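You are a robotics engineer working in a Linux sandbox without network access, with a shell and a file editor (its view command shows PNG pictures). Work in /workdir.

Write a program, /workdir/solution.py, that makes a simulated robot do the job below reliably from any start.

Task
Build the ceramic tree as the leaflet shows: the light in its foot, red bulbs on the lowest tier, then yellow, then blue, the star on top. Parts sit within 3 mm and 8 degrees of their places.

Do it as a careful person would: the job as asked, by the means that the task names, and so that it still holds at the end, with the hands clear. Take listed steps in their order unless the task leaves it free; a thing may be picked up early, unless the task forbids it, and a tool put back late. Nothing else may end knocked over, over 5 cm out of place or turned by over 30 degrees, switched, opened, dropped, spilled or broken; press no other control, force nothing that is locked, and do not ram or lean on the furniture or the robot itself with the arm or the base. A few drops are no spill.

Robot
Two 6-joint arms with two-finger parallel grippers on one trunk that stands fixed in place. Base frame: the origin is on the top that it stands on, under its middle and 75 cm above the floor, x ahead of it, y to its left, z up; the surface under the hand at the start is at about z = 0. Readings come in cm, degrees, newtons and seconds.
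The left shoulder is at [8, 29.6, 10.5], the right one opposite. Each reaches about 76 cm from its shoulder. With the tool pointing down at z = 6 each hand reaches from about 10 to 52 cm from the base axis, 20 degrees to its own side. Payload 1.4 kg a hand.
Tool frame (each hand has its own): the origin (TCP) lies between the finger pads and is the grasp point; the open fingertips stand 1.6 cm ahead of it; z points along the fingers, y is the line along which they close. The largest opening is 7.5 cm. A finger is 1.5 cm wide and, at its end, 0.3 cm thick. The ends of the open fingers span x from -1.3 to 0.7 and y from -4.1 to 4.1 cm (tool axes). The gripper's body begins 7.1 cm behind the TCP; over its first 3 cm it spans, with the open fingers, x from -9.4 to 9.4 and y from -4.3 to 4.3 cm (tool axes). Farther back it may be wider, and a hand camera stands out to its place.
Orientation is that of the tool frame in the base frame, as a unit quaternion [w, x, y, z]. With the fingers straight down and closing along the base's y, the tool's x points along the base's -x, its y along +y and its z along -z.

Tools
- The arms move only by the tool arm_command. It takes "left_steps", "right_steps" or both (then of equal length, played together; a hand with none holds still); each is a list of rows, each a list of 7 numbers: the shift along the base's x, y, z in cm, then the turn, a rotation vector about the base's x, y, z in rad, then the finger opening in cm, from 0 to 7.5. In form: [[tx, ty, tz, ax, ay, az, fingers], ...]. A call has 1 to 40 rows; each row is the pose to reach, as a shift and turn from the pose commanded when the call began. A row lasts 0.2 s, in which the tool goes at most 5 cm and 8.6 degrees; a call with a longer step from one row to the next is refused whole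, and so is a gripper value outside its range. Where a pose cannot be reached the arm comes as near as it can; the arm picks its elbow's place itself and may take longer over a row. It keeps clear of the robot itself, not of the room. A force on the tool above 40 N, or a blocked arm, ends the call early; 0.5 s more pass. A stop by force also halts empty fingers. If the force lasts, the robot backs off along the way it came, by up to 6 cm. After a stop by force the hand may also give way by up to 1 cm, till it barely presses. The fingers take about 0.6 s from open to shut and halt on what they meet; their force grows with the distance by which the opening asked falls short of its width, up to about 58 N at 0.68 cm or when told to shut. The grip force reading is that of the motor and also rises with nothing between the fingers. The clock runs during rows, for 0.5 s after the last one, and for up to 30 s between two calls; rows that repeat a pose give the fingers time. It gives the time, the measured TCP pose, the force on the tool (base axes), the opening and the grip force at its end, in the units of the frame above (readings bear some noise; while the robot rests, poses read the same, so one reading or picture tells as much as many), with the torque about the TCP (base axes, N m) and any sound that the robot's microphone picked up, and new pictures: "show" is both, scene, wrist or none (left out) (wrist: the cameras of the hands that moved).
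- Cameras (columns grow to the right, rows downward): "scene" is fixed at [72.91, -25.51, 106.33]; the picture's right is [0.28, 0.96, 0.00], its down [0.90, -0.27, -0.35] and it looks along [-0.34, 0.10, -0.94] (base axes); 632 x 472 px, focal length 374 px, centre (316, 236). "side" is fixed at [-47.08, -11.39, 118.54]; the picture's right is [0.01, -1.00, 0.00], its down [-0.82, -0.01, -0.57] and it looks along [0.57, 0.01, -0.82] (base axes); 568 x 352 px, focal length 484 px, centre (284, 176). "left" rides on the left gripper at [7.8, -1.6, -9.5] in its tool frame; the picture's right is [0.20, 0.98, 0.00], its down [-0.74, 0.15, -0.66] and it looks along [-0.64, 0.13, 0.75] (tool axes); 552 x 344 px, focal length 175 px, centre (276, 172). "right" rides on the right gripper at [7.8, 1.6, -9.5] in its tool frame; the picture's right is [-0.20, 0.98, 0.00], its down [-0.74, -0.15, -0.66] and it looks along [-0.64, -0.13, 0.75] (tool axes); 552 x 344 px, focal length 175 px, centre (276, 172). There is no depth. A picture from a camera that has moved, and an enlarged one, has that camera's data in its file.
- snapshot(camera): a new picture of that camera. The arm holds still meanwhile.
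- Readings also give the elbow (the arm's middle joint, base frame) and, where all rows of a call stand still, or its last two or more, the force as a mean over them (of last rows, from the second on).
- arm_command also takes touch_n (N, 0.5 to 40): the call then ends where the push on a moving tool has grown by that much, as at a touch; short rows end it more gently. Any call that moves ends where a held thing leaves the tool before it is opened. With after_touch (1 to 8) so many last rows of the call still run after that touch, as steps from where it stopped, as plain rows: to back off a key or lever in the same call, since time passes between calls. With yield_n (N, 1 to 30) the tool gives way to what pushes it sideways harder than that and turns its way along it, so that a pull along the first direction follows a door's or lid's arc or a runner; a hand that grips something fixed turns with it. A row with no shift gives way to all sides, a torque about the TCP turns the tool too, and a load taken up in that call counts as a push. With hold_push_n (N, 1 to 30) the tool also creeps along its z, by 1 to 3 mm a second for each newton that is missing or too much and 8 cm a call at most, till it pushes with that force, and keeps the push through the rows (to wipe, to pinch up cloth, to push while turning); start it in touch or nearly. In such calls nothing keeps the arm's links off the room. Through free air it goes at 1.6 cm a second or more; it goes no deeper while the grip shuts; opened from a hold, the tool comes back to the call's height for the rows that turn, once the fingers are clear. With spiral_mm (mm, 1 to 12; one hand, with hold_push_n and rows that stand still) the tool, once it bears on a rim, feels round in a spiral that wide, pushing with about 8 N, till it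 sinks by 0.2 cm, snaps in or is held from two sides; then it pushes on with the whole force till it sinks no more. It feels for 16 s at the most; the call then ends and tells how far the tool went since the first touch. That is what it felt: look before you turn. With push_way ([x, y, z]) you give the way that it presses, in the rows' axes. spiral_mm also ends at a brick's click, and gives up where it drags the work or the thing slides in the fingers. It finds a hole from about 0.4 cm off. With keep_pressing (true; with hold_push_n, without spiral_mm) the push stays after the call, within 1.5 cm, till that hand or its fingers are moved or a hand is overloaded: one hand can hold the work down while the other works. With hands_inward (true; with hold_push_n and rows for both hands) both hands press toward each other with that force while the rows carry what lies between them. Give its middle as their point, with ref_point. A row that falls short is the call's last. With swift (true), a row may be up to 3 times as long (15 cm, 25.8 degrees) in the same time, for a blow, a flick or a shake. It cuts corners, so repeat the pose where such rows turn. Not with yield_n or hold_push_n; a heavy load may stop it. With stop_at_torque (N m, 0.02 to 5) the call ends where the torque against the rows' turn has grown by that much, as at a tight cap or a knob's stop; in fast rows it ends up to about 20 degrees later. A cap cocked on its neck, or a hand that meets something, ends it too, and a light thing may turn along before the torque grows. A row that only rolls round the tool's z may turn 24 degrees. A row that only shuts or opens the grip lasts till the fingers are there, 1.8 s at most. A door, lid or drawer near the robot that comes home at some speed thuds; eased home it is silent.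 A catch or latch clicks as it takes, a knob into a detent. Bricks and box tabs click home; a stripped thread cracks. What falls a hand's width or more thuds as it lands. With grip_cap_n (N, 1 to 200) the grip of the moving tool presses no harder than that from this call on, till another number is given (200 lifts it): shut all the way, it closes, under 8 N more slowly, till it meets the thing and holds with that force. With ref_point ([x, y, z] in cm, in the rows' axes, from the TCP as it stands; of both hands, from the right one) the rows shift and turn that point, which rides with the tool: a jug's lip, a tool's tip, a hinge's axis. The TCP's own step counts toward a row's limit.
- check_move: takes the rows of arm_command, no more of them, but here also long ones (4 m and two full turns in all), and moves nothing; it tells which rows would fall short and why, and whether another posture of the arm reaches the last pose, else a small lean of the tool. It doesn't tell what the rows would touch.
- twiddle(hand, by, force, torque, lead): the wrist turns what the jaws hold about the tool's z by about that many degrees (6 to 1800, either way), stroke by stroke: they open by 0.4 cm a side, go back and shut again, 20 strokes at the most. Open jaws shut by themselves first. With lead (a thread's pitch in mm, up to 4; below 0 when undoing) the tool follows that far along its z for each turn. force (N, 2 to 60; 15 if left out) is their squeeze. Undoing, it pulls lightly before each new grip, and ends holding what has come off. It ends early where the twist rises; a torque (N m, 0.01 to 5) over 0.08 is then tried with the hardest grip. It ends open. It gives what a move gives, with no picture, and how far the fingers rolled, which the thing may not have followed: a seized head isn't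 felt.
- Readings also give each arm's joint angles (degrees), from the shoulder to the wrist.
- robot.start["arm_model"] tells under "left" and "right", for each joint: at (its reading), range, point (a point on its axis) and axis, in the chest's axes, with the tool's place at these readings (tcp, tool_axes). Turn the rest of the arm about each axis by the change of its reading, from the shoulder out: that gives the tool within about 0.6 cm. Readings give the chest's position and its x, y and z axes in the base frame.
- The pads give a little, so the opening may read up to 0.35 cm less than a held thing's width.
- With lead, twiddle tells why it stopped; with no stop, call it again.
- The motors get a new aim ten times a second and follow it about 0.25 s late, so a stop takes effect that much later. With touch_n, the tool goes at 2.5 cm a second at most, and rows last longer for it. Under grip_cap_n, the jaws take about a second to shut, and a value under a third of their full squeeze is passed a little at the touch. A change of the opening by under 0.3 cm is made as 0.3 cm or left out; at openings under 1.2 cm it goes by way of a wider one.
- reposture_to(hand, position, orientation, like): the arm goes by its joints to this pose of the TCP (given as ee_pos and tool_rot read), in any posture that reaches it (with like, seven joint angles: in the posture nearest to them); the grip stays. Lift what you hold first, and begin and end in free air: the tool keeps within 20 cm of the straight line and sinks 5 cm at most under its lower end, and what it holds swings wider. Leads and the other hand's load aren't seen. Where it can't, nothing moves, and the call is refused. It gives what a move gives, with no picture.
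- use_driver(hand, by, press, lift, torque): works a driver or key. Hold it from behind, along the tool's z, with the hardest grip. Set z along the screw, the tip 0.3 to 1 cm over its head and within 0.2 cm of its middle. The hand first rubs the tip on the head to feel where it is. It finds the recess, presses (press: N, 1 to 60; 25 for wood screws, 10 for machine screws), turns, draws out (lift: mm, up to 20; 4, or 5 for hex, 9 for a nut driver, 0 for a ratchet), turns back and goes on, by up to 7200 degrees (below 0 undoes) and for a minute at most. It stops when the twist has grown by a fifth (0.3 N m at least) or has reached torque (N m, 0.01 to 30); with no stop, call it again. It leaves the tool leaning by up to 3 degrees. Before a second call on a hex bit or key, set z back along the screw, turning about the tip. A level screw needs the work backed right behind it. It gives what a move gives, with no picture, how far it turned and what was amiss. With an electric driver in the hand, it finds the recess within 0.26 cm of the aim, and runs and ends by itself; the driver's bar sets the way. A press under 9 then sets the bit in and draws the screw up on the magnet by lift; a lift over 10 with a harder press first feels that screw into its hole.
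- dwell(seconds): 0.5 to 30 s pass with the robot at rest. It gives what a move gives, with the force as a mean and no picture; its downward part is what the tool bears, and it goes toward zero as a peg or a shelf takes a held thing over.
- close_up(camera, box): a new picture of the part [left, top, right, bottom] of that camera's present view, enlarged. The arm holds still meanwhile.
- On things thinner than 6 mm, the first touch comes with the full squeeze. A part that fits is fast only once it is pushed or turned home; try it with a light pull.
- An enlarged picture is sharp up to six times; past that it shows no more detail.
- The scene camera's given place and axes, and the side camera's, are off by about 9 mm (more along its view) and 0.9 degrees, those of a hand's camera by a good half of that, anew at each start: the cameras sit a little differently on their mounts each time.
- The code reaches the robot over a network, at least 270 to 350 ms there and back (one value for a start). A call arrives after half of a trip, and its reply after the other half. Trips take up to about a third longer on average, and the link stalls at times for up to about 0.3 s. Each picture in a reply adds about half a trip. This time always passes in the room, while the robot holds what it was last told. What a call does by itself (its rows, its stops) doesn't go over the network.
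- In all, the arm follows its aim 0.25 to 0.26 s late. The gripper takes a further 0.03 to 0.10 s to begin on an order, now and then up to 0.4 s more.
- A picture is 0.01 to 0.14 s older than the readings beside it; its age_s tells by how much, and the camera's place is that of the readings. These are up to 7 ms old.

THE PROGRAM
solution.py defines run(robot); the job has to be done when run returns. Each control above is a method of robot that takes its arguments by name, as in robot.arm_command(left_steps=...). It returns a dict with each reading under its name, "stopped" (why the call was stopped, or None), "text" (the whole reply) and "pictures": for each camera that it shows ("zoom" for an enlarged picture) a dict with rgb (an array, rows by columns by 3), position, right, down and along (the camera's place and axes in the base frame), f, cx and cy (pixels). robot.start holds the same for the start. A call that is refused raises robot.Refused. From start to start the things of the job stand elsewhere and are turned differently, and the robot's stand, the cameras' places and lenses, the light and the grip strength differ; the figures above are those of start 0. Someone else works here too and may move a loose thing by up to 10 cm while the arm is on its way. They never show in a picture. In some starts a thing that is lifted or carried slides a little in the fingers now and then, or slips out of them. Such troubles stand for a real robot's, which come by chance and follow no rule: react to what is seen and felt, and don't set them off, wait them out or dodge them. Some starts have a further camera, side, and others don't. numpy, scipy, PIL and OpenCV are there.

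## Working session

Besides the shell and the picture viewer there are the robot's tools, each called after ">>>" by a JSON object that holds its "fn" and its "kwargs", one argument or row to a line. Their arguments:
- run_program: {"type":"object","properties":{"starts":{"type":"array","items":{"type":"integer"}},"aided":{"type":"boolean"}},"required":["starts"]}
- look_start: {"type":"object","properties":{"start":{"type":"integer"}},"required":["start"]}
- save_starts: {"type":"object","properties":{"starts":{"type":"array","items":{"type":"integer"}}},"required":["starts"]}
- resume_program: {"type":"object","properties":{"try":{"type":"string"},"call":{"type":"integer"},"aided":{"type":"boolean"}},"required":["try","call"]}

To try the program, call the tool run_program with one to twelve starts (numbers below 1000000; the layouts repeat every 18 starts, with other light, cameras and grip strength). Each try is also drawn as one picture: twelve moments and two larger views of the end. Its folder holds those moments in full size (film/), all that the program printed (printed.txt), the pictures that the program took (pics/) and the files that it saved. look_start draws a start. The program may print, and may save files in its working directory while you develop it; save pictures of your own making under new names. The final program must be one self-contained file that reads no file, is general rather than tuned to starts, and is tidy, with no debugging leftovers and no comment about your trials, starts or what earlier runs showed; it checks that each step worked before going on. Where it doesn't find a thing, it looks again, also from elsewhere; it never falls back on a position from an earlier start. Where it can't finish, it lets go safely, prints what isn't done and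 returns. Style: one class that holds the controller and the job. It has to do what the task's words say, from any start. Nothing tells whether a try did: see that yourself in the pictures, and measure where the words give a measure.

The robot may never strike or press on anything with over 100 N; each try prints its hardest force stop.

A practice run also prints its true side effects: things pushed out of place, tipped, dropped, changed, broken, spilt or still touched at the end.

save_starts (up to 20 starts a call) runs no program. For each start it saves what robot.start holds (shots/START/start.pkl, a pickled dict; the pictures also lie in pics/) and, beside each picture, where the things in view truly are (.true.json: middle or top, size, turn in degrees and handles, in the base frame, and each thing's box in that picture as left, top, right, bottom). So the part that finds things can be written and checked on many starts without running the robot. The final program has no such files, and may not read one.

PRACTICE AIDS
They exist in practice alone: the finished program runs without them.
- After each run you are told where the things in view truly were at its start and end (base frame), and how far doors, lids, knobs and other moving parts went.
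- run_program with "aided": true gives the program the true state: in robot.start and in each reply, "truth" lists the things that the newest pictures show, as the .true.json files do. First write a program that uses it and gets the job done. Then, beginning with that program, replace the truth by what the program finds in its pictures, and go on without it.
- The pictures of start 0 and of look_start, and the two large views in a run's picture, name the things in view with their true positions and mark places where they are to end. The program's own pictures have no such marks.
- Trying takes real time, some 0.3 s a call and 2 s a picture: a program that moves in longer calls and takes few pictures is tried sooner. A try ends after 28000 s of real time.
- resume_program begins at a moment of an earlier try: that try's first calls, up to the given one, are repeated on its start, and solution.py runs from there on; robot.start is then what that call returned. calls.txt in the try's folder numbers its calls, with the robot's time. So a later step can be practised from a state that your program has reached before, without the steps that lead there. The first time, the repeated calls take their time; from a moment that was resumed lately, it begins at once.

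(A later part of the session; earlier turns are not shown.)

```bash
cd /workdir; cat dev/p3_filter.py dev/p5_motion.py
```

```text
# ---------------------------------------------------------------- the builder

SLOTS = 56
LEG = 6.0
TUG = 6.0
ANYWHERE = 40.0
TILTS = np.arange(-90, 91, 7.5) * DEG
JOINT_OFFSET = np.array([1.2, 1.5, 1.5, 3.0, 1.5, 3.0]) * DEG
JOINT_PLAY, DRIFT = 0.12 * DEG, 0.06 * DEG
BASE_LEAN, BASE_OFFSET = turn(1, -0.8 * DEG), (0.3 * DEG, 0.5 * DEG, 0.0, 0.6, 0.6, 0.3)
GROUND = np.array([(x, y, 1.0) for x in range(-8, 86, 4) for y in range(-72, 73, 4)])


def spread_of(tilt, yaw, across, along):
    """The covariance of a twist from deviations in degrees and cm, about and along x, y and z."""
    return np.diag([tilt * DEG, tilt * DEG, yaw * DEG, across, across, along]) ** 2


def slack(part, tilt, slide):
    """The covariance of a part that may have pivoted and slid between the fingers."""
    carry = adjoint(shift(z=part.grip + 0.4))
    return carry @ spread_of(tilt, tilt / 2 if part.period else 0.1, slide, slide) @ carry.T


def cheapest(legs):
    return min((leg for leg in legs if leg and np.isfinite(leg.cost)), key=lambda leg: leg.cost, default=None)


def picture_pose(picture):
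    pose = shift(*picture['position'])
    pose[:3, :3] = Rotation.from_matrix(np.c_[picture['right'], picture['down'], picture['along']]).as_matrix()
    return pose


def reading_pose(reply, name):
    pose = shift(*reply[name + '_ee_pos'])
    pose[:3, :3] = Rotation.from_quat(np.roll(reply[name + '_tool_rot'], -1)).as_matrix()
    return pose


class TreeBuilder:
    """Keeps an estimate of the scene, steers the arms by it and does the job.

    A step that goes wrong raises RuntimeError; the job then recovers and plans anew.
    """

    def __init__(self, robot):
        self.robot = robot
        self.spread = np.zeros((6 * SLOTS, 6 * SLOTS))
        self.arms, self.cameras, self.things = [], [], []
        self.dice = np.random.default_rng(0)
        self.places, self.last_loss = [(6.0, -30.0), (6.0, 30.0)], (30.0, 0.0)
        for name, side in (('left', 1), ('right', -1)):
            self.add_arm(name, side)
        for name, picture in robot.start['pictures'].items():
            arm = next((arm for arm in self.arms if arm.name == name), None)
            given = inverse(reading_pose(robot.start, name)) @ picture_pose(picture) if arm else picture_pose(picture)
            camera = self.add(self.cameras, given, spread_of(0.4, 0.4, 0.4, 0.8) * (1 if arm else 5), arm,
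                              name=name, given=given.copy(), picture=picture, gains=white_balance(picture['rgb']))
            if arm:
                arm.camera = camera
                self.read_picture(arm, picture)

    # ------------------------------------------------------------ the estimate

    def add(self, group, pose, spread, parent=None, **traits):
        """Takes a body into the filter; its pose is told in its parent's frame."""
        taken = {body.slot + k for body in self.arms + self.cameras + self.things for k in range(body.own.shape[1])}
        slot = min(set(range(6 * SLOTS)) - taken)
        body = SimpleNamespace(identity=object(), slot=slot, pose=pose, parent=parent, own=np.eye(6, len(spread)),
                               **traits)
        self.spread[self.span(body)] = self.spread[:, self.span(body)] = 0
        self.loosen(body, spread)
        group.append(body)
        return body

    def add_arm(self, name, side):
        """An arm's errors are lasting and passing ones of its joints, and those of its base's pose."""
        mount = shift(6.0, 30.0 * side)
        reading = solve_joints(mount, reading_pose(self.robot.start, name))
        spread = np.diag(np.r_[JOINT_OFFSET, [JOINT_PLAY] * 6, BASE_OFFSET] ** 2)
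        arm = self.add(self.arms, None, spread, name=name, mount=mount, errors=np.zeros(18), reading=reading,
                       command=reading.copy(), rest=reading, sag=np.zeros(6), lead=0.0, barred=[], held=None,
                       opening=7.5, sums=np.eye(6, 7) * (0, 0, 0, 0.1, 0.1, 0.1, 0))
        self.read(arm, self.robot.start)

    def add_thing(self, kind, pose, spread):
        return self.add(self.things, pose, spread, kind=kind, model=MODELS[kind], solids=MODELS[kind].solids,
                        seat=None, sightings=0, failures=0)

    def forget(self, thing):
        for guest in self.guests(thing):
            self.forget(guest)
        self.things.remove(thing)

    def lose(self, thing):
        """Forgets a part that has gone, but for the place from which to seek it."""
        self.last_loss = self.world(thing)[:2, 3]
        self.forget(thing)

    def guests(self, host):
        return [thing for thing in self.things if thing.parent is host]

    def root(self, thing):
        """The thing at the bottom of a stack."""
        return self.root(thing.parent) if thing.parent in self.things else thing

    def one(self, kind):
        """The best known thing of a kind, or None."""
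        return max((thing for thing in self.things if thing.kind == kind), default=None,
                   key=lambda thing: (thing.seat is not None, len(self.guests(thing)), thing.sightings))

    @staticmethod
    def span(body):
        return slice(body.slot, body.slot + body.own.shape[1])

    def world(self, body):
        return np.eye(4) if body is None else self.world(body.parent) @ body.pose

    def rates(self, body):
        """How a body's pose, in its own frame, depends on the filter's errors."""
        if body is None:
            return np.zeros((6, 6 * SLOTS))
        rates = adjoint(inverse(body.pose)) @ self.rates(body.parent)
        rates[:, self.span(body)] += body.own
        return rates

    def relation(self, frame, body):
        """A body's pose in another's frame, with its rates and its covariance."""
        pose = inverse(self.world(frame)) @ self.world(body)
        rates = self.rates(body) - adjoint(inverse(pose)) @ self.rates(frame)
        return pose, rates, rates @ self.spread @ rates.T

    def loosen(self, body, spread):
        self.spread[self.span(body), self.span(body)] += spread

    def nudge(self, body, twist):
        """Moves a body's estimate; its errors turn along with its frame."""
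        step = motion(twist)
        body.pose = body.pose @ step
        back = np.kron(np.eye(2), step[:3, :3].T)
        self.spread[self.span(body)] = back @ self.spread[self.span(body)]
        self.spread[:, self.span(body)] = self.spread[:, self.span(body)] @ back.T

    def absorb(self, rates, spread, change, information):
        """The Kalman step, from the change that a picture has made to one relative pose."""
        cross = self.spread @ rates.T
        step = cross @ np.linalg.solve(spread, change)
        self.spread -= cross @ np.linalg.solve(np.eye(6) + information @ spread, information) @ cross.T
        self.spread = (self.spread + self.spread.T) / 2
        for arm in self.arms:
            arm.errors += step[self.span(arm)]
            self.refresh(arm)
        for body in self.cameras + self.things:
            self.nudge(body, step[self.span(body)])

    def rehome(self, thing, parent, pose, kept, spread):
        """Hands a thing over to a new parent at a new pose; the kept projection of its error stays."""
        rates = kept @ self.relation(parent, thing)[1]
        self.spread[self.span(thing)] = rates @ self.spread
        self.spread[:, self.span(thing)] = self.spread @ rates.T
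        thing.parent, thing.pose = parent, pose
        self.loosen(thing, spread)

    def take_over(self, arm, thing):
        """Makes a part that the fingers have closed on, and so centred, a part of the hand."""
        pose = self.relation(arm, thing)[0]
        pose[1, 3] -= apply(pose, [Z * thing.model.grip])[0, 1]
        self.rehome(thing, arm, pose, np.eye(6), slack(thing.model, 3, 0.07))
        arm.held = thing

    def hand_over(self, thing, host, seat):
        """Takes a part that was let go of to be near its seat."""
        self.rehome(thing, host, seat, np.zeros((6, 6)), spread_of(3, 3 if thing.model.period else 0.1, 0.15, 0.3))

    def measure(self, frame, body, offset, noise):
        """Takes in that a body lies by a twist off its estimate in another's frame, true to within some noise."""
        _, rates, spread = self.relation(frame, body)
        self.absorb(rates, spread, spread @ np.linalg.solve(spread + noise, offset), np.linalg.inv(noise))

    def pin(self, thing, seat):
        """Counts on a part's being in its seat, within the play that it has there."""
        play = spread_of(2 if thing.model.pegged else 0.4, 3, 0.04 if thing.parent else 1.0, 0.03)
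        self.measure(thing.parent, thing, twist_of(inverse(thing.pose) @ seat), play)

    def doubt(self, frame, body):
        """How well a body's place in another's frame is known, in cm."""
        return np.sqrt(np.trace(self.relation(frame, body)[2][3:, 3:]))

    def refresh(self, arm):
        arm.joints = arm.reading + arm.errors[:6] + arm.errors[6:12]
        arm.base = arm.mount @ BASE_LEAN @ motion(arm.errors[12:])
        arm.frames = links(arm.base, arm.joints)
        arm.pose = arm.frames[6]
        axes = np.array([sign * frame[:3, axis] for frame, (axis, sign) in zip(arm.frames, JOINT_AXES)])
        screws = np.c_[axes, np.cross(arm.frames[:6, :3, 3], axes)].T
        arm.own = adjoint(inverse(arm.pose)) @ np.c_[screws, screws, adjoint(arm.base)]

    def track(self, arm, pose):
        """Takes in a reading of the tool; the farther a joint has moved, the less its error is known."""
        reading = solve_joints(arm.mount, pose)
        moved = abs(reading - arm.reading)
        kept = np.r_[np.ones(6), np.exp(-(moved + 0.2 * moved.max()) / (4 * DEG)), np.ones(6)]
        self.spread[self.span(arm)] *= kept[:, None]
        self.spread[:, self.span(arm)] *= kept
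        self.loosen(arm, np.diag((1 - kept ** 2) * JOINT_PLAY ** 2 + (np.arange(18) < 6) * moved.max() * DRIFT ** 2))
        arm.reading, arm.errors = reading, arm.errors * kept
        self.refresh(arm)

    def read(self, arm, reply):
        arm.told, arm.width = reading_pose(reply, arm.name), reply[arm.name + '_grip_width']
        arm.solids = fingers(max(arm.width, 0.0)) + GRIPPER
        self.track(arm, arm.told)

    def read_picture(self, arm, picture):
        """Takes in a hand camera's place, which is steadier than the tool's reading but off by a constant shift."""
        seen, rows = picture_pose(picture), np.c_[arm.told[:3, :3], np.eye(3)]
        arm.sums += rows.T @ np.c_[rows, seen[:3, 3] - arm.told[:3, 3]]
        arm.camera.given[:3, 3], arm.offset = np.linalg.solve(arm.sums[:, :6], arm.sums[:, 6]).reshape(2, 3)
        self.track(arm, shift(*-arm.offset) @ seen @ inverse(arm.camera.given))

    # ------------------------------------------------------------ moving

    def send(self, arm, rows, **options):
        """Plays rows of commanded joint angles."""
        rows = np.vstack([spaced(arm.mount, np.array([arm.command, rows[0]]), 1.2, 6.5 * DEG)[1:-1], rows])
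        for chunk in np.array_split(rows, 1 + (len(rows) - 1) // 24):
            start, poses = tool_pose(arm.mount, arm.command), tool_pose(arm.mount, chunk)
            turns = Rotation.from_matrix(poses[:, :3, :3] @ start[:3, :3].T).as_rotvec()
            steps = np.c_[poses[:, :3, 3] - start[:3, 3], turns, np.full(len(chunk), arm.opening)]
            reply = self.robot.arm_command(**{arm.name + '_steps': steps.tolist()}, **options)
            self.read(arm, reply)
            short = 'out of reach' in reply['text'] and length(arm.told[:3, 3] - poses[-1, :3, 3]) > 0.7
            arm.command = chunk[-1]
            if short or reply['stopped']:
                arm.command, arm.sag, arm.lead = arm.reading, np.zeros(6), 0.0
            if short:
                arm.barred.append(rows[-1])
                raise RuntimeError(f'the {arm.name} arm falls short')
            if reply['stopped']:
                raise RuntimeError(f"the {arm.name} arm was stopped: {reply['stopped']}")
            if self.has_lost(arm):
                raise RuntimeError(f'the {arm.held.kind} has slipped out')

    @staticmethod
    def has_lost(arm):
        return arm.held is not None and arm.width < 0.5 * arm.held.model.width

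    @staticmethod
    def burden(arm):
        return arm.held.model.weight if arm.held else 0.0

    def follow(self, arm, path, free=True, **options):
        """Drives an arm through rows of true joint angles, leading each joint for its friction and the load.

        What a move through free air falls short by is allowed for in the moves that follow.
        """
        aims = path + arm.reading - arm.joints
        busy = np.ptp(aims, axis=0) > 0.05 * DEG
        ways = np.sign(np.diff(aims, axis=0))
        rows = np.where(busy, aims + JOINT_LAG * np.vstack([ways[0], ways]), arm.command - arm.lead)
        leads = give(arm.base, path, self.burden(arm))
        arm.lead = leads[-1]
        self.send(arm, rows + leads, **options)
        miss = (arm.reading - aims[-1]) * busy * free
        allowance = miss * (0.9 - 0.4 / (1 + (miss / (0.2 * DEG)) ** 2))
        before, after = tool_pose(arm.mount, np.array([arm.command, arm.command + allowance]))
        arm.command = arm.command + allowance
        arm.sag = arm.sag + np.r_[twist_of(inverse(before) @ after)[:3], after[:3, 3] - before[:3, 3]]

    def line(self, arm, goal, step):
        """Rows of true joint angles that take the tool straight to a pose."""
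        twist = twist_of(inverse(arm.pose) @ goal)
        path = solve_joints(arm.base, np.array([arm.pose @ motion(twist * share) for share in np.arange(7) / 6]))
        if joint_margin(path[-1] - arm.errors[:6]) < -0.5 * DEG:
            raise RuntimeError(f"a pose is out of the {arm.name} arm's reach")
        return spaced(arm.base, path, step, 6.5 * DEG)

    def slide(self, arm, goal, step=1.2, free=True):
        self.follow(arm, self.line(arm, goal, step), free)

    def alight(self, arm, goal):
        """Comes down on a pose with every joint on the move, so that friction acts alike each time."""
        end, above = solve_joints(arm.base, np.array([goal, shift(z=0.8) @ goal]))
        back = np.where(above - end > 1e-6, 1, -1) * np.clip(abs(above - end), 1.3 * JOINT_LAG, 4 * DEG)
        lead_in = self.line(arm, tool_pose(arm.base, end + 0.95 * back), 1.2)
        self.follow(arm, np.vstack([lead_in, end + np.outer((1, 0.66, 0.33, 0), back)]))

    def highest(self, arm, pose, height):
        """A pose raised by up to that height, as far as the arm can follow."""
        poses = shift(z=np.linspace(0, height, 13)) @ pose
        reached = joint_margin(solve_joints(arm.base, poses) - arm.errors[:6]) > DEG
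        return poses[np.cumprod(reached[1:]).sum()]

    def lift(self, arm, height):
        self.slide(arm, self.highest(arm, arm.pose, height))

    def grip(self, arm, force):
        arm.opening, arm.sag = 0.0, np.zeros(6)
        self.send(arm, arm.command[None], grip_cap_n=force)

    @staticmethod
    def relax(arm):
        """Stops allowing for what the moves have fallen short by, once the cause of that is gone."""
        told = shift(*-arm.sag[3:]) @ tool_pose(arm.mount, arm.command) @ motion(-arm.sag * (1, 1, 1, 0, 0, 0))
        arm.command, arm.sag = solve_joints(arm.mount, told), np.zeros(6)

    def release(self, arm, opening):
        """Opens the fingers and takes the strain off the joints, so that the hand stays where it is."""
        if arm.held:
            self.relax(arm)
        arm.opening, arm.held, arm.lead = min(opening, 7.5), None, 0.0
        self.send(arm, arm.reading[None])

    def clearances(self, arm, joints, opening, load=None):
        """For each row of joint angles the gap to the table, to the robot and to each thing, up to 4 cm."""
        frames = links(arm.base, joints)
        balls = hand_balls(opening, arm.camera.pose[:3, 3])
        if load:
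            filling = part_balls(load.model)
            balls = np.vstack([balls, np.c_[apply(load.pose, filling[:, :3]), filling[:, 3]]])
        hand, limbs = apply(frames[:, 6], balls[:, :3]), limb_balls(frames)
        centres, radii = np.concatenate([hand, limbs], 1), np.r_[balls[:, 3], np.full(limbs.shape[1], 5.5)]
        other = self.arms[arm is self.arms[0]]
        parked = links(other.base, other.rest)
        obstacles = [(self.world(thing), thing.solids) for thing in self.things if thing is not arm.held]
        obstacles += [(np.eye(4), KEEP_OUT), (parked[0], PLINTH), *zip(parked, LIMBS), (parked[6], other.solids)]
        return np.array([(centres[..., 2] - radii).min(1)]
                        + [gaps(hand, balls[:, 3] + 2.2 - 1.4 * k, frames[:, k], LIMBS[k], 4) for k in (0, 1)]
                        + [gaps(centres, radii, pose, solids, 4) for pose, solids in obstacles])

    def strain(self, arm, poses, opening, focus=None, rise=0.0, room=0.0, weight=0.0):
        """What tool poses cost: much near joint limits and things or with the focus hidden, endless if impossible."""
        joints = solve_joints(arm.base, np.stack([poses, shift(z=rise) @ poses]))
        readings = joints - arm.errors[:6]
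        leeway = np.minimum(readings - JOINT_RANGE[0], JOINT_RANGE[1] - readings).min(0)
        lenses = apply(poses, [arm.camera.pose[:3, 3]])[..., 0, :]
        possible = (leeway.min(-1) > 1.5 * DEG) & (lenses[..., 2] > 1)
        bent = abs(give(arm.base, joints[0], weight)).max(-1) / MOST_GIVE
        possible &= bent < 0.9
        for barred in arm.barred:
            possible &= (abs(readings - barred).max(-1) > 12 * DEG).all(0)
        cost = np.full(possible.shape, np.inf)
        if possible.any():
            gap = np.minimum(self.clearances(arm, joints[0][possible], opening) - room, 3)
            cost[possible] = ((8 * DEG / leeway[possible]).sum(1) + 1.5 * (1 - poses[possible][:, 2, 2] ** 2)
                              + 4 * bent[possible] ** 2
                              + np.where(gap > 0.03, 0.6 / (abs(gap) + 0.1) - 0.6 / 3.1, np.inf).sum(0))
            if focus is not None:
                scene = [(self.world(thing), thing.solids) for thing in self.things if thing is not arm.held]
                for point in focus + 0.7 * turn(2, TURNS[::8])[:, :3, 0]:
                    rays = lenses[possible] - point
                    cost[possible] += 3 * (cast(point, rays, scene + [(np.eye(4), STAND)])[0] < length(rays))
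        return cost

    def travel(self, arm, goal, opening=None):
        """Takes the tool to a pose by the shortest free route, with the other arm parked."""
        self.park(self.arms[arm is self.arms[0]])
        self.route(arm, solve_joints(arm.base, goal), opening)

    def route(self, arm, goal, opening=None):
        """Drives an arm to some joint angles by the shortest free path; where none is roomy, a tighter one will do."""
        opening = arm.opening if opening is None else opening
        width = arm.width if arm.held else max(opening, arm.width)
        ends = np.array([arm.joints, goal])
        at_ends = self.clearances(arm, ends, width, arm.held)
        ample = np.r_[7.0, 1.0, 1.0, np.full(len(at_ends) - 3, min(3.5, 2.0 + self.doubt(None, arm)))][:, None]
        for share, detours in ((1.0, 0), (0.6, 4), (0.3, 8)):
            for path in self.paths(ends, detours):
                joints = spaced(arm.base, path, 1.5, 7 * DEG)
                gained = 0.25 * share * np.arange(len(joints))
                needed = np.minimum(share * ample, np.minimum(at_ends[:, :1] + gained, at_ends[:, 1:] + gained[::-1]))
                bearable = abs(give(arm.base, joints, self.burden(arm))).max() < MOST_GIVE * (1.25 - 0.25 * share)
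                if bearable and (self.clearances(arm, joints, width, arm.held) > needed - 0.4).all():
                    arm.opening = opening
                    if arm.held:
                        self.loosen(arm.held, slack(arm.held.model, 0.7, 0.02))
                    return self.follow(arm, spaced(arm.base, path, 2.6 if arm.held else 3.6, 6.5 * DEG))
        raise RuntimeError(f'the {arm.name} arm has no free route')

    def paths(self, ends, detours):
        """Paths between two postures by way of raised ones and of so many chance ones, the shortest first."""
        lifts = np.array([(0, 0, 0, 0, 0, 0), (0, -7, 0, 0, 0, 0), (0, -15, -3, 0, 0, 0), (0, -30, -5, 0, 0, 0),
                          (0, -5, -6, 11, 0, 0), (0, -10, -12, 22, 0, 0)])
        lifts = np.vstack([lifts, lifts[2] + self.dice.normal(size=(detours, 6)) * (12, 8, 12, 12, 12, 20)]) * DEG
        folded = np.array([0, -20, 95, 60, 0, 0]) * DEG
        vias = [np.clip([*(end + lifts), folded + end * (1, 0, 0, 0, 0, 1)], *JOINT_RANGE) for end in ends]
        paths = [np.array([ends[0], first, second, ends[1]]) for first in vias[0] for second in vias[1]]
        return sorted(paths, key=lambda path: length(np.diff(path, axis=0) * (3, 3, 2, 1, 1, 1)).sum())

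    def park(self, arm):
        """Raises a hand out of the other's way."""
        if abs(arm.joints - arm.rest).max() > 10 * DEG:
            self.route(arm, arm.rest)

    def choose_rest(self, arm):
        swings = np.arange(-40, 41, 10) * DEG
        postures = np.outer(swings, np.eye(6)[0]) + np.array([0, -25, 75, 65, 0, 0]) * DEG
        room = np.minimum(self.clearances(arm, postures, 7.5)[3:].min(0), 3.9)
        arm.rest = postures[(room + 0.5 * swings * np.sign(arm.base[1, 3])).argmax()]

    def viewpoints(self, arm, target, distances):
        """Tool poses from which the hand's camera has a point in the free half of its view, with their costs."""
        camera = arm.camera
        ray = camera.pose[:3, :3] @ unproject(camera.picture, (camera.picture['cx'], 0.55 * camera.picture['cy']))
        ahead = camera.pose[:3, 3] + np.outer(distances, ray / length(ray))
        attitudes = attitude(TURNS[:, None], np.arange(0, 51, 12.5) * DEG).reshape(-1, 1, 4, 4)
        poses = (shift(*target) @ attitudes @ shift(*-ahead.T)).reshape(-1, 4, 4)
        cost = self.strain(arm, poses, 7.5, target, room=2.5) + 0.08 * np.tile(distances, len(attitudes))
        return poses, np.where(poses[:, 2, 3] > 10, cost, np.inf)
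```

```bash
cd /workdir; cat dev/p4_vision.py; cat dev/harness.py
```

```text
    # ------------------------------------------------------------ seeing

    def scene(self, frame=None, without=()):
        """All that may hide something, as (pose, solids) in a body's frame."""
        back = inverse(self.world(frame))
        scene = [(self.world(body), body.solids) for body in self.things + self.arms if body not in without]
        scene += [pair for arm in self.arms for pair in zip(arm.frames, LIMBS)] + [(np.eye(4), STAND)]
        return [(back @ pose, solids) for pose, solids in scene]

    def snap(self, camera, centre, zoom):
        if zoom < 1.1:
            return self.robot.snapshot(camera=camera.name)['pictures'][camera.name]
        size = np.array(camera.picture['rgb'].shape[1::-1])
        half = size / zoom / 2
        centre = np.clip(centre, half, size - half)
        corners = [int(value) for value in np.r_[centre - half, centre + half].round()]
        return self.robot.close_up(camera=camera.name, box=corners)['pictures']['zoom']

    def shoot(self, camera, centre=None, zoom=1.0):
        """A new picture, enlarged about a pixel of the camera's whole view; a swaying arm is waited for."""
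        arm, picture = camera.parent, self.snap(camera, centre, zoom)
        if arm:
            for _ in range(3):
                sway = twist_of(inverse(shift(*arm.offset) @ arm.told @ camera.given) @ picture_pose(picture))
                if length(sway[:3]) < 0.35 * DEG and length(sway[3:]) < 0.25:
                    break
                self.read(arm, self.robot.dwell(seconds=0.6))
                picture = self.snap(camera, centre, zoom)
            self.read_picture(arm, picture)
        return SimpleNamespace(camera=camera, picture=picture, planes={})

    def in_sight(self, view, points, border=0.0, without=()):
        """Which points of the world show in a picture, at least border cm from its edge."""
        local = apply(inverse(self.world(view.camera)), points)
        room = border * view.picture['f'] / np.maximum(local[:, 2:], 1.0)
        free = cast(np.zeros(3), local, self.scene(view.camera, without))[0] > length(local)
        return free & (local[:, 2] > 1) & in_frame(view.picture, project(view.picture, local), room)

    def stray(self, view, thing):
        """How far a thing may lie to the side of the line of sight on which it is expected, in cm."""
        pose, _, spread = self.relation(view.camera, thing)
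        ray = pose[:3, 3] @ pose[:3, :3] / length(pose[:3, 3])
        return np.sqrt(max(np.trace(spread[3:, 3:]) - ray @ spread[3:, 3:] @ ray, 0))

    def sights(self, view, body):
        """What a fit of a body needs: its expected pose with rates and covariance, its solids and the scene."""
        expected, rates, spread = self.relation(view.camera, body)
        distance = length(expected[:3, 3])
        ray = expected[:3, 3] @ expected[:3, :3] / distance
        size = view.picture['f'] / distance * (3.0 if body in self.arms else max(body.model.radius, 2.0))
        warp, blur = (np.hypot(0.003, 0.5 / size), 0.012) if view.camera.parent else (0.05, 0.1)
        spread = spread + spread_of(1.5 * warp / DEG, 0.25, blur, blur)
        spread[3:, 3:] += (warp * distance) ** 2 * np.outer(ray, ray)
        sharp = view.picture['f'] / distance > 15
        solids = [piece for piece in body.solids if sharp or piece.paint != 'crease']
        return SimpleNamespace(expected=expected, rates=rates, spread=spread, solids=solids,
                               scene=self.scene(view.camera, [body]))

    def settle(self, view, body, sights, pose, enough=0.62):
        """Fits a body from a pose near the true one and lets the filter learn from it.

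        True where the picture bears it out, False where it speaks against it, None where it can't tell.
        """
        fit = fit_outline(view.picture, pose, sights.expected, sights.spread, sights.solids, sights.scene)
        if fit is None:
            return None
        change = twist_of(inverse(sights.expected) @ fit.pose)
        if fit.share < 0.3 or change @ np.linalg.solve(sights.spread, change) > 40:
            return False
        if fit.share < enough:
            return None
        self.absorb(sights.rates, sights.spread, change, fit.information)
        return True

    def locate(self, view, body, enough=0.62):
        """Looks for a known body within its uncertainty; the answer is that of settle."""
        sights, kind = self.sights(view, body), body.kind if body in self.things else 'hand'
        spread, turns = sights.spread, [0.0]
        if spread[2, 2] > (9 * DEG) ** 2 and kind not in ('foot', 'hand'):
            turns = np.arange(-45, 45, 11.25) * DEG
            turns = turns[(turns ** 2 < 7 * spread[2, 2]) & (abs(turns) <= body.model.period / 2 + DEG)]
            spread = spread - np.outer(spread[2], spread[2]) * (1 - (4 * DEG) ** 2 / spread[2, 2]) / spread[2, 2]
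        tries = [(*sweep_outline(view.picture, sights.expected @ turn(2, angle), spread, sights.solids,
                                 sights.scene, view.planes), angle) for angle in turns]
        pose, _, angle = max(tries, key=lambda found: found[1] - 0.01 * abs(found[2]))
        if angle:
            self.nudge(self.root(body), angle * np.eye(6)[2])
            sights = self.sights(view, body)
        found = self.settle(view, body, sights, pose, enough)
        if angle and not found:
            self.nudge(self.root(body), -angle * np.eye(6)[2])
        if found and kind == 'foot':
            self.read_square(view, body, sights.scene)
        if found is not False and kind.endswith('bulb') and self.world(body)[2, 2] < 0.5:
            self.read_ends(view, body, pose, sights.scene)
        return found

    def read_ends(self, view, bulb, pose, scene):
        """Takes a lying bulb to point the other way where that fits better; from afar its ends look alike."""
        flip, spread, shares = shift(z=bulb.model.height) @ turn(0, np.pi), spread_of(2, 0.1, 0.1, 0.2), []
        for guess in (pose, pose @ flip):
            found, _ = sweep_outline(view.picture, guess, spread, bulb.solids, scene, view.planes)
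            fit = fit_outline(view.picture, found, guess, spread, bulb.solids, scene)
            shares.append(fit.share if fit else np.nan)
        if shares[1] > max(0.8, shares[0] + 0.12):
            self.nudge(bulb, twist_of(flip))
            self.loosen(bulb, self.resting_spread(bulb, 0.2, 3) if bulb.parent is None else spread)

    def read_square(self, view, foot, scene):
        """Learns how the foot is turned, which only its spigot shows."""
        angle = square_turn(view.picture, self.relation(view.camera, foot)[0], scene)
        if angle is not None:
            if abs(angle) > 4 * DEG:
                self.loosen(foot, spread_of(0, 30, 0, 0))
            self.measure(view.camera, foot, angle * np.eye(6)[2], spread_of(90, 1, ANYWHERE, ANYWHERE))

    def follow_up(self, view, thing):
        """Locates a thing that matters now, allowing that it may have been shifted or have slid.

        A tier's wavy outline meets fewer edges; that is let pass where the tier is as expected.
        """
        root = self.root(thing)
        if root.parent:
            looser = [slack(root.model, 8 * size, 0.3 * size) for size in (1, 2.5)]
        else:
            looser = [self.resting_spread(root, 0.6, 2 if self.guests(root) else 12)]
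        lenient = [(0, 0.45)] if thing.model.colour == 'green' else []
        for extra, enough in [(0, 0.62), *((extra, 0.62) for extra in looser), *lenient]:
            before = self.spread.copy()
            self.loosen(root, extra)
            if self.locate(view, thing, enough):
                return True
            self.spread = before
        return False

    def study(self, view, targets=()):
        """Updates all that a picture shows, big things first; tells whether the targets were found."""
        found, back = [], inverse(self.world(view.camera))
        for thing in sorted(self.things, key=lambda thing: (thing not in targets, -thing.model.bulk)):
            if thing in targets:
                found.append(self.follow_up(view, thing))
                thing.sightings += bool(found[-1])
            elif thing in self.things and thing.kind != 'leaflet':
                self.review(view, thing, apply(back @ self.world(thing), [Z * thing.model.height / 2])[0])
        self.discover(view)
        return all(found)

    def review(self, view, thing, middle):
        """Updates a bystander, or drops it where it plainly isn't any more."""
        size = thing.model.radius * view.picture['f'] / max(middle[2], 1.0)
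        if middle[2] < 3 or size < 4 or not in_frame(view.picture, project(view.picture, middle), -size):
            return
        doubt = self.stray(view, thing)
        if doubt > 0.5 + thing.model.bulk:
            return
        found = self.locate(view, thing)
        thing.sightings += bool(found)
        if found is False and thing.parent is None and not self.guests(thing):
            axis = apply(self.world(thing), np.outer((0.2, 0.6, 1.0), Z) * thing.model.height)
            if self.in_sight(view, axis, thing.model.radius + doubt, [thing]).all():
                self.forget(thing)

    @staticmethod
    def resting_spread(thing, across, yaw=12):
        """The doubt about a thing that rests somewhere, free to have moved across the table."""
        upright, leaning = thing.pose[2, 2] > 0.9, thing.pose[2, 3] > 0.3
        yaw = 0.1 if upright and not thing.model.period else yaw
        tilt = 5 if leaning else 0.15 if thing.model.radius > 1 else 1
        carry = adjoint(inverse(thing.pose) @ shift(*thing.pose[:3, 3]))
        return carry @ spread_of(tilt, yaw, across, 0.12 if leaning else 0.02) @ carry.T

    def on_table(self, points, margin=0.0):
        """Which points lie before the wall and within an arm's length."""
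        near = self.reaches(points[:, :2]).min(0) < 85
        sheet = self.one('leaflet')
        if sheet is None:
            return near
        depth = apply(inverse(sheet.pose), points)[:, 0]
        return near & (depth < WALL - margin) & (depth > WALL - TABLE_DEPTH + margin)

    def discover(self, view):
        """Takes the coloured patches that nothing known accounts for as new things."""
        for colour, mask in colour_masks(view.picture['rgb'] * view.camera.gains).items():
            hulls = [hull for hull in blobs(mask) if in_frame(view.picture, hull, 2).all()]
            for hull in hulls:
                eye = self.world(view.camera)
                pixels = (hull[::1 + len(hull) // 8] * 2 + middle_of(hull)) / 3
                rays = unproject(view.picture, pixels) @ eye[:3, :3].T
                if (rays[:, 2] > -0.15 * length(rays)).any():
                    continue
                ground = eye[:3, 3] - rays * eye[2, 3] / rays[:, 2:]
                if not self.on_table(ground).any():
                    continue
                depth, paint = cast(eye[:3, 3], rays, self.scene(without=[self.one('board')]))
                if np.mean(depth < length(ground - eye[:3, 3])) < 0.3:
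                    self.recognise(view, colour, hull)
        if self.one('board') is None and self.one('star'):
            self.find_board(view, self.one('star'))

    def guesses(self, view, colour, hull):
        """The kinds and poses whose outline is most like a patch, as (likeness, kind, pose)."""
        eye, board = self.world(view.camera), self.one('board')
        ray = eye[:3, :3] @ unproject(view.picture, middle_of(hull))
        guesses = []
        for kind, part in MODELS.items():
            for rest in part.rests if part.colour == colour else ():
                middle = apply(rest, part.tinted).mean(0)
                pose = shift(*(eye[:3, 3] + ray * (middle[2] - eye[2, 3]) / ray[2] - middle)) @ rest
                if board and kind != 'star' and gaps(pose[None, :3, 3], np.zeros(1), board.pose, board.solids[:1], 1) <= 0.01:
                    rise = BOARD_TOP - (PEG if part.depth == PEG and rest[2, 2] > 0.9 else 0)
                    pose = shift(*(ray * rise / ray[2])) @ pose
                shadow = hull_of(project(view.picture, apply(inverse(eye) @ pose, part.tinted)))
                offset = unproject(view.picture, middle_of(shadow)) @ eye[:3, :3].T
                height = pose[2, 3] - rest[2, 3] + middle[2] - eye[2, 3]
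                pose = shift(*(ray / ray[2] - offset / offset[2]) * height) @ pose
                guesses.append((likeness(hull, shadow), kind, pose))
        guesses.sort(key=lambda guess: -guess[0])
        return [guess for guess in guesses[:6] if guess[0] > max(0.5, guesses[0][0] - 0.15)]

    def recognise(self, view, colour, hull):
        back, scene, best = inverse(self.world(view.camera)), self.scene(view.camera), None
        for overlap, kind, pose in self.guesses(view, colour, hull):
            probe = SimpleNamespace(pose=pose, model=MODELS[kind])
            solids = [piece for piece in probe.model.solids if piece.paint != 'crease']
            found, score = sweep_outline(view.picture, back @ pose, self.resting_spread(probe, 0.2), solids, scene,
                                         view.planes)
            score += overlap + 0.05 * pose[2, 2]
            if best is None or score > best[0]:
                best = score, kind, probe, found
        if best is None or len(self.things) > SLOTS - 14:
            return
        _, kind, probe, found = best
        for other in self.things:
            apart = length(self.world(other)[:3, 3] - probe.pose[:3, 3])
            if other.kind == kind and apart < 1.0 + 3 * self.stray(view, other):
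                return
        thing = self.add_thing(kind, probe.pose, self.resting_spread(probe, ANYWHERE))
        sights = self.sights(view, thing)
        sights.solids = [piece for piece in sights.solids if piece.paint != 'crease']
        if not self.settle(view, thing, sights, found):
            return self.forget(thing)
        self.places.append(thing.pose[:2, 3])
        if kind == 'foot':
            self.loosen(thing, spread_of(0, 30, 0, 0))

    def find_leaflet(self, view):
        """Tries each green patch as each of the leaflet's drawings, with the sheet turned every way."""
        eye, sheet = self.world(view.camera), MODELS['leaflet']
        masks = colour_masks(view.picture['rgb'] * view.camera.gains)
        rays = [eye[:3, :3] @ unproject(view.picture, middle_of(hull)) for hull in blobs(masks['green'])]
        poses = [shift(*(eye[:3, 3] + ray * (mark[2] - eye[2, 3]) / ray[2])) @ turn(2, np.arange(-120, 120, 3) * DEG)
                 @ shift(*-mark) for ray in rays if ray[2] < -0.1 for mark in sheet.green]
        poses = np.concatenate(poses + [shift(2 * TABLE_DEPTH)[None]])
        poses = poses[inverse(poses)[:, 0, 3] < -10]

        def share(mask, marks):
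            pixels = project(view.picture, apply(inverse(eye) @ poses, marks))
            return (np.sqrt(sample(cv2.blur(np.float32(mask), (3, 3)), pixels)) * in_frame(view.picture, pixels)).mean(1)

        pale = cv2.erode(np.uint8(masks['white'] | masks['green']), np.ones((3, 3)))
        score = (share(masks['green'], sheet.green) * share(masks['white'], sheet.white)
                 * (1 - share(pale, sheet.neither)) ** 0.5)
        best = poses[score.argmax()]
        rivals = (length(poses[:, :3, 3] - best[:3, 3]) > 6) | (abs(wrap(yaw_of(poses) - yaw_of(best))) > 15 * DEG)
        if score.max() > max(0.33, 1.4 * score[rivals].max(initial=0)):
            found, _ = sweep_outline(view.picture, inverse(eye) @ best, spread_of(1.5, 3, 1.5, 0.7), sheet.solids,
                                     self.scene(view.camera), view.planes)
            thing = self.add_thing('leaflet', best, spread_of(1.5, 12, ANYWHERE, 0.7))
            self.settle(view, thing, self.sights(view, thing), found)

    def find_board(self, view, star):
        """Seeks the pattern of holes that lies around the star."""
        board, best = MODELS['board'], (0.3, None)
        if star.parent or star.pose[2, 2] < 0.9:
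            return
        back, scene = inverse(self.world(view.camera)), self.scene(view.camera)
        for angle in np.arange(-1, 2) * 10 * DEG:
            for side in (-QUARTER, QUARTER):
                pose = shift(*star.pose[:2, 3]) @ turn(2, yaw_of(star.pose) + side + angle)
                found, score = sweep_outline(view.picture, back @ pose, spread_of(0.1, 3, 0.2, 0.05), board.solids,
                                             scene, view.planes)
                if score > best[0]:
                    best = score, found, pose
        if best[1] is not None:
            thing = self.add_thing('board', best[2], spread_of(0.1, 12, ANYWHERE, 0.05))
            if not self.settle(view, thing, self.sights(view, thing), best[1]):
                return self.forget(thing)
            for other in [other for other in self.things if other.kind.endswith('bulb') and other.parent is None]:
                if gaps(other.pose[None, :3, 3], np.zeros(1), thing.pose, board.solids[:1], 2) < 1:
                    self.forget(other)

    def survey(self):
        """Pictures of the fixed cameras that cover the table, tile by tile."""
        for camera in [camera for camera in self.cameras if camera.parent is None]:
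            local = apply(inverse(camera.pose), GROUND[self.on_table(GROUND)])
            pixels = project(camera.picture, local)
            left = in_frame(camera.picture, pixels, 2) & (local[:, 2] > 0)
            zoom = np.clip(9 * np.median(local[:, 2]) / camera.picture['f'], 1.2, 4)
            half = np.array(camera.picture['rgb'].shape[1::-1]) / zoom / 2
            covers = (abs(pixels[:, None] - pixels) < 0.8 * half).all(-1)
            while left.sum() > 8:
                best = covers[:, left].sum(1).argmax()
                left &= ~covers[best]
                yield self.shoot(camera, pixels[best], zoom)

    def look(self, arm, targets, points=None, margin=1.0):
        """Studies a picture of the hand's camera, enlarged to hold some points (or the whole view)."""
        camera, centre, zoom = arm.camera, None, 1.0
        if points is not None:
            local = apply(inverse(self.world(camera)), points)
            pixels = project(camera.picture, local)
            room = margin * camera.picture['f'] / np.maximum(local[:, 2:], 3)
            low, high = (pixels - room).min(0), (pixels + room).max(0)
            centre, zoom = (low + high) / 2, min(4.0, *(camera.picture['rgb'].shape[1::-1] / (high - low)))
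        return self.study(self.shoot(camera, centre, zoom), targets)
"""dev wrapper: logging, records of fits, checkpoints"""
import io,contextlib,sys,time,pickle,os,traceback,importlib.util
import numpy as np
np.set_printoptions(precision=2,suppress=True,linewidth=200)
import tree
from tree import *
class Proxy:
    def __init__(s,robot,log): s.robot=robot; s.start=robot.start; s.Refused=robot.Refused; s.n=0; s.npic=0; s.log=log; s.last=None; s.truth=None; s.t=0; s.clock=0; s.cap=1300; s.lastmove=None
    def __getattr__(s,name):
        f=getattr(s.robot,name)
        def call(**k):
            if s.n>s.cap: raise SystemError('dev cap')
            t=time.time(); r=f(**k); s.t+=time.time()-t; s.n+=1; s.last=r
            if 'truth' in r: s.truth=r['truth']
            if 'clock' in r: s.clock=r['clock']
            if name=='arm_command':
                s.lastmove=r
                for l in r['text'].split('\n'):
                    if not l.startswith(('clock','stops so far','left_','right_','chest','left joints','right joints')) and l.strip(): s.log('   TEXT',l[:200])
            return r
        return call
class Dev(TreeBuilder):
    verbose=1
    def __init__(s,robot):
        s.f=open('dbg.txt','w',buffering=1); s.t0=time.time(); s.recs=[]; s.moves=[]; s.real=robot
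        s.robot=Proxy(robot,s.log); super().__init__(s.robot)
    def log(s,*a): print('%4d %5.0f'%(s.robot.n,time.time()-s.t0),*a,file=s.f)
    def shoot(s,camera,*a,**k):
        v=super().shoot(camera,*a,**k); v.n=s.robot.n; v.fits=[]
        s.recs.append(dict(n=v.n,cam=camera.name,pic={k:v for k,v in v.picture.items() if k!='rgb'},fits=v.fits,eye=s.world(camera),
            state=[(t.kind,s.world(t)) for t in s.things],arms=[(a.reading.copy(),a.errors.copy(),a.width) for a in s.arms],truth=s.robot.last.get('truth')))
        return v
    def snap(s,camera,*a):
        p=super().snap(camera,*a); arm=camera.parent
        if arm:
            sw=twist_of(inverse(shift(*arm.offset)@arm.told@camera.given)@picture_pose(p)); a,b=length(sw[:3])/DEG,length(sw[3:])
            if a>0.25 or b>0.15: s.log('  SWAY %.2f deg %.2f cm'%(a,b))
        return p
    def read_ends(s,view,b,*a):
        p=b.pose.copy(); super().read_ends(view,b,*a)
        if p[:3,2]@b.pose[:3,2]<0: s.log('  FLIP',b.kind)
    def read_square(s,view,foot,scene):
        b=yaw_of(s.world(foot)); sd=np.sqrt(s.relation(None,foot)[2][2,2]); super().read_square(view,foot,scene); d=yaw_of(s.world(foot))-b
        if abs(d)>2*DEG or sd>4*DEG: s.log('  square %.1f -> %.1f sd %.1f'%(b/DEG,(b+d)/DEG,np.sqrt(s.relation(None,foot)[2][2,2])/DEG))
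    def settle(s,view,body,sights,pose,*a):
        keep={}; fo=tree.fit_outline
        def spy(*a): keep['fit']=fo(*a); return keep['fit']
        tree.fit_outline=spy
        try: r=super().settle(view,body,sights,pose,*a)
        finally: tree.fit_outline=fo
        fit=keep['fit']; kind=getattr(body,'kind','hand')
        if fit is not None and hasattr(view,'fits'):
            ch=twist_of(inverse(sights.expected)@fit.pose); chi=ch@np.linalg.solve(sights.spread,ch)
            view.fits.append((kind,body.slot,fit.pose,r,fit.share,chi,fit.count,fit.information,sights.expected,getattr(body.parent,'name',getattr(body.parent,'kind',None))))
        return r
    def study(s,view,targets=()):
        before=list(s.things); t=time.time(); r=super().study(view,targets)
        short=lambda k:k.replace(' bulb','').replace(' tier','')
        s.log('  pic',view.camera.name,'f%d'%view.picture['f'],' '.join('%s%s:%.2f/%.0f'%('' if f[3] else '!',short(f[0]),f[4],f[5]) for f in view.fits),'%.1fs'%(time.time()-t),
              *['+%s%s'%(short(x.kind),x.pose[:3,3].round(1)) for x in s.things if not any(x is y for y in before)],*['-%s%s'%(short(x.kind),x.pose[:3,3].round(1)) for x in before if not any(x is y for y in s.things)])
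        return r
    def follow(s,arm,path,free=True,**k):
        goal=tool_pose(arm.base,path[-1]); d=goal[:3,3]-arm.pose[:3,3]; caller=sys._getframe(1).f_code.co_name
        super().follow(arm,path,free,**k)
        if caller!='route': s.log('  '+caller,d,'miss',arm.pose[:3,3]-goal[:3,3],'F',np.array(s.robot.lastmove[arm.name+'_contact_force']).round(0),'w',arm.width)
    def route(s,arm,goal,opening=None):
        t=time.time(); super().route(arm,goal,opening); s.log('  route',arm.name,arm.pose[:3,3].round(1),(arm.joints/DEG).round(0),'miss',arm.pose[:3,3]-tool_pose(arm.base,goal)[:3,3])
    def grip(s,arm,force):
        super().grip(arm,force); s.log('  grip ->',arm.width,s.robot.lastmove[arm.name+'_grip_force'])
    def release(s,arm,opening):
        p=arm.pose[:3,3].copy(); super().release(arm,opening); s.log('  release ->',arm.width,arm.pose[:3,3]-p)
    def advance(s,*a):
        s.checkpoint()
        try: super().advance(*a)
        finally: s.close(False)
    def attempt(s,step,*a):
        with contextlib.redirect_stdout(io.StringIO()): t=super().attempt(step,*a)
        if t: s.log('MISHAP',step.__name__,type(t).__name__,t,*(traceback.format_exception(t)[-3:] if isinstance(t,(IndexError,KeyError,ValueError)) else ()))
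        return t
    def plan(s,things,goals):
        t=time.time(); p=super().plan(things,goals)
        if p is None: return None
        st=p.station
        s.log('PLAN',p.thing.kind,s.world(p.thing)[:3,3].round(1),p.arm.name,'tilt %.0f cost %.1f'%(99 if p.tilt is None else p.tilt/DEG,p.cost),'->',getattr(st.host,'kind','table'),st.seat,(s.world(st.host)@st.seats[0])[:3,3].round(1),'%.1fs'%(time.time()-t))
        return p
    def resiting(s,foot):
        p=super().resiting(foot)
        if p: s.log('PLAN foot',foot.pose[:3,3].round(1),p.arm.name,'tilt %.0f cost %.1f'%(p.tilt/DEG,p.cost),'-> table',p.station.seats[0,:3,3])
        return p
    def making_way(s,*a):
        s.log('MAKEWAY?'); p=super().making_way(*a)
        if p: s.log('PLAN makeway',p.thing.kind,p.arm.name,p.tilt/DEG,p.cost,p.station.seats[0,:3,3])
        return p
    def tug(s,t): s.log('PLAN tug',t.kind,t.pose[:3,3]); super().tug(t)
    def probe(s,thing,host,seat,tag):
        rel,_,S=s.relation(host,thing); off=s.world(thing)[:3,3]-(s.world(host)@seat)[:3,3]; rel=inverse(seat)@rel
        s.log('  REL',tag,off,'tilt',rel[:2,2]/DEG,'yaw %.1f'%(yaw_of(rel)/DEG),'sd',np.sqrt(np.diag(S))[3:],'host',s.world(host)[:3,3],'ht %.1f'%(np.arccos(min(1,s.world(host)[2,2]))/DEG))
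    def search(s,*k): s.log('SEARCH',k[0] if len(k)==1 else [x for x in set(k) if len(s.loose(x))!=k.count(x)]); super().search(*k)
    def audit(s): s.checkpoint(); s.log('AUDIT'); super().audit()
    def dump(s):
        for t in [t for t in s.things if t.seat is None]:
            W=s.world(t); s.log('   ',t.kind,W[:3,3],'yaw %.0f tilt %.1f'%(yaw_of(W)/DEG,np.arccos(min(1,W[2,2]))/DEG),'seen',t.sightings,'sd',np.sqrt(np.diag(s.relation(None,t)[2]))[2:5]*(57,1,1))
        for a in [a for a in s.arms if hasattr(a,'camera')]: s.log('   ',a.name,a.errors[:6]/DEG,'sd',np.sqrt(np.diag(s.spread))[a.slot:a.slot+6]/DEG,'base',a.errors[12:]*(57,57,57,1,1,1),'cam',twist_of(inverse(a.camera.given)@a.camera.pose)*(57,57,57,1,1,1))
    def checkpoint(s):
        pickle.dump({k:getattr(s,k) for k in s.__dict__ if k not in('f','t0','recs','moves','real','robot')},open('ck_%d.pkl'%s.robot.n,'wb'))
    def restore(s,path):
        s.__dict__.update(pickle.load(open(path,'rb'))); s.robot.n=int(path.split('_')[-1][:-4])
        for t in s.things: t.model=MODELS[t.kind]; t.solids=t.model.solids
        for a in s.arms: a.__dict__.setdefault("lead",0.0); a.offset=np.linalg.solve(a.sums[:,:6],a.sums[:,6])[3:]
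    def close(s,end=True):
        if end: s.dump(); s.log('END robot time %.0f clock %.0f'%(s.robot.t,s.robot.clock))
        pickle.dump(s.recs,open('recs.pkl','wb'))
def session(robot,body,ck=None):
    D=Dev(robot)
    try:
        if ck: D.restore(ck)
        body(D)
    except Exception: D.log(traceback.format_exc()); print('EXC',traceback.format_exc().split('\n')[-2])
    finally: D.close()
```

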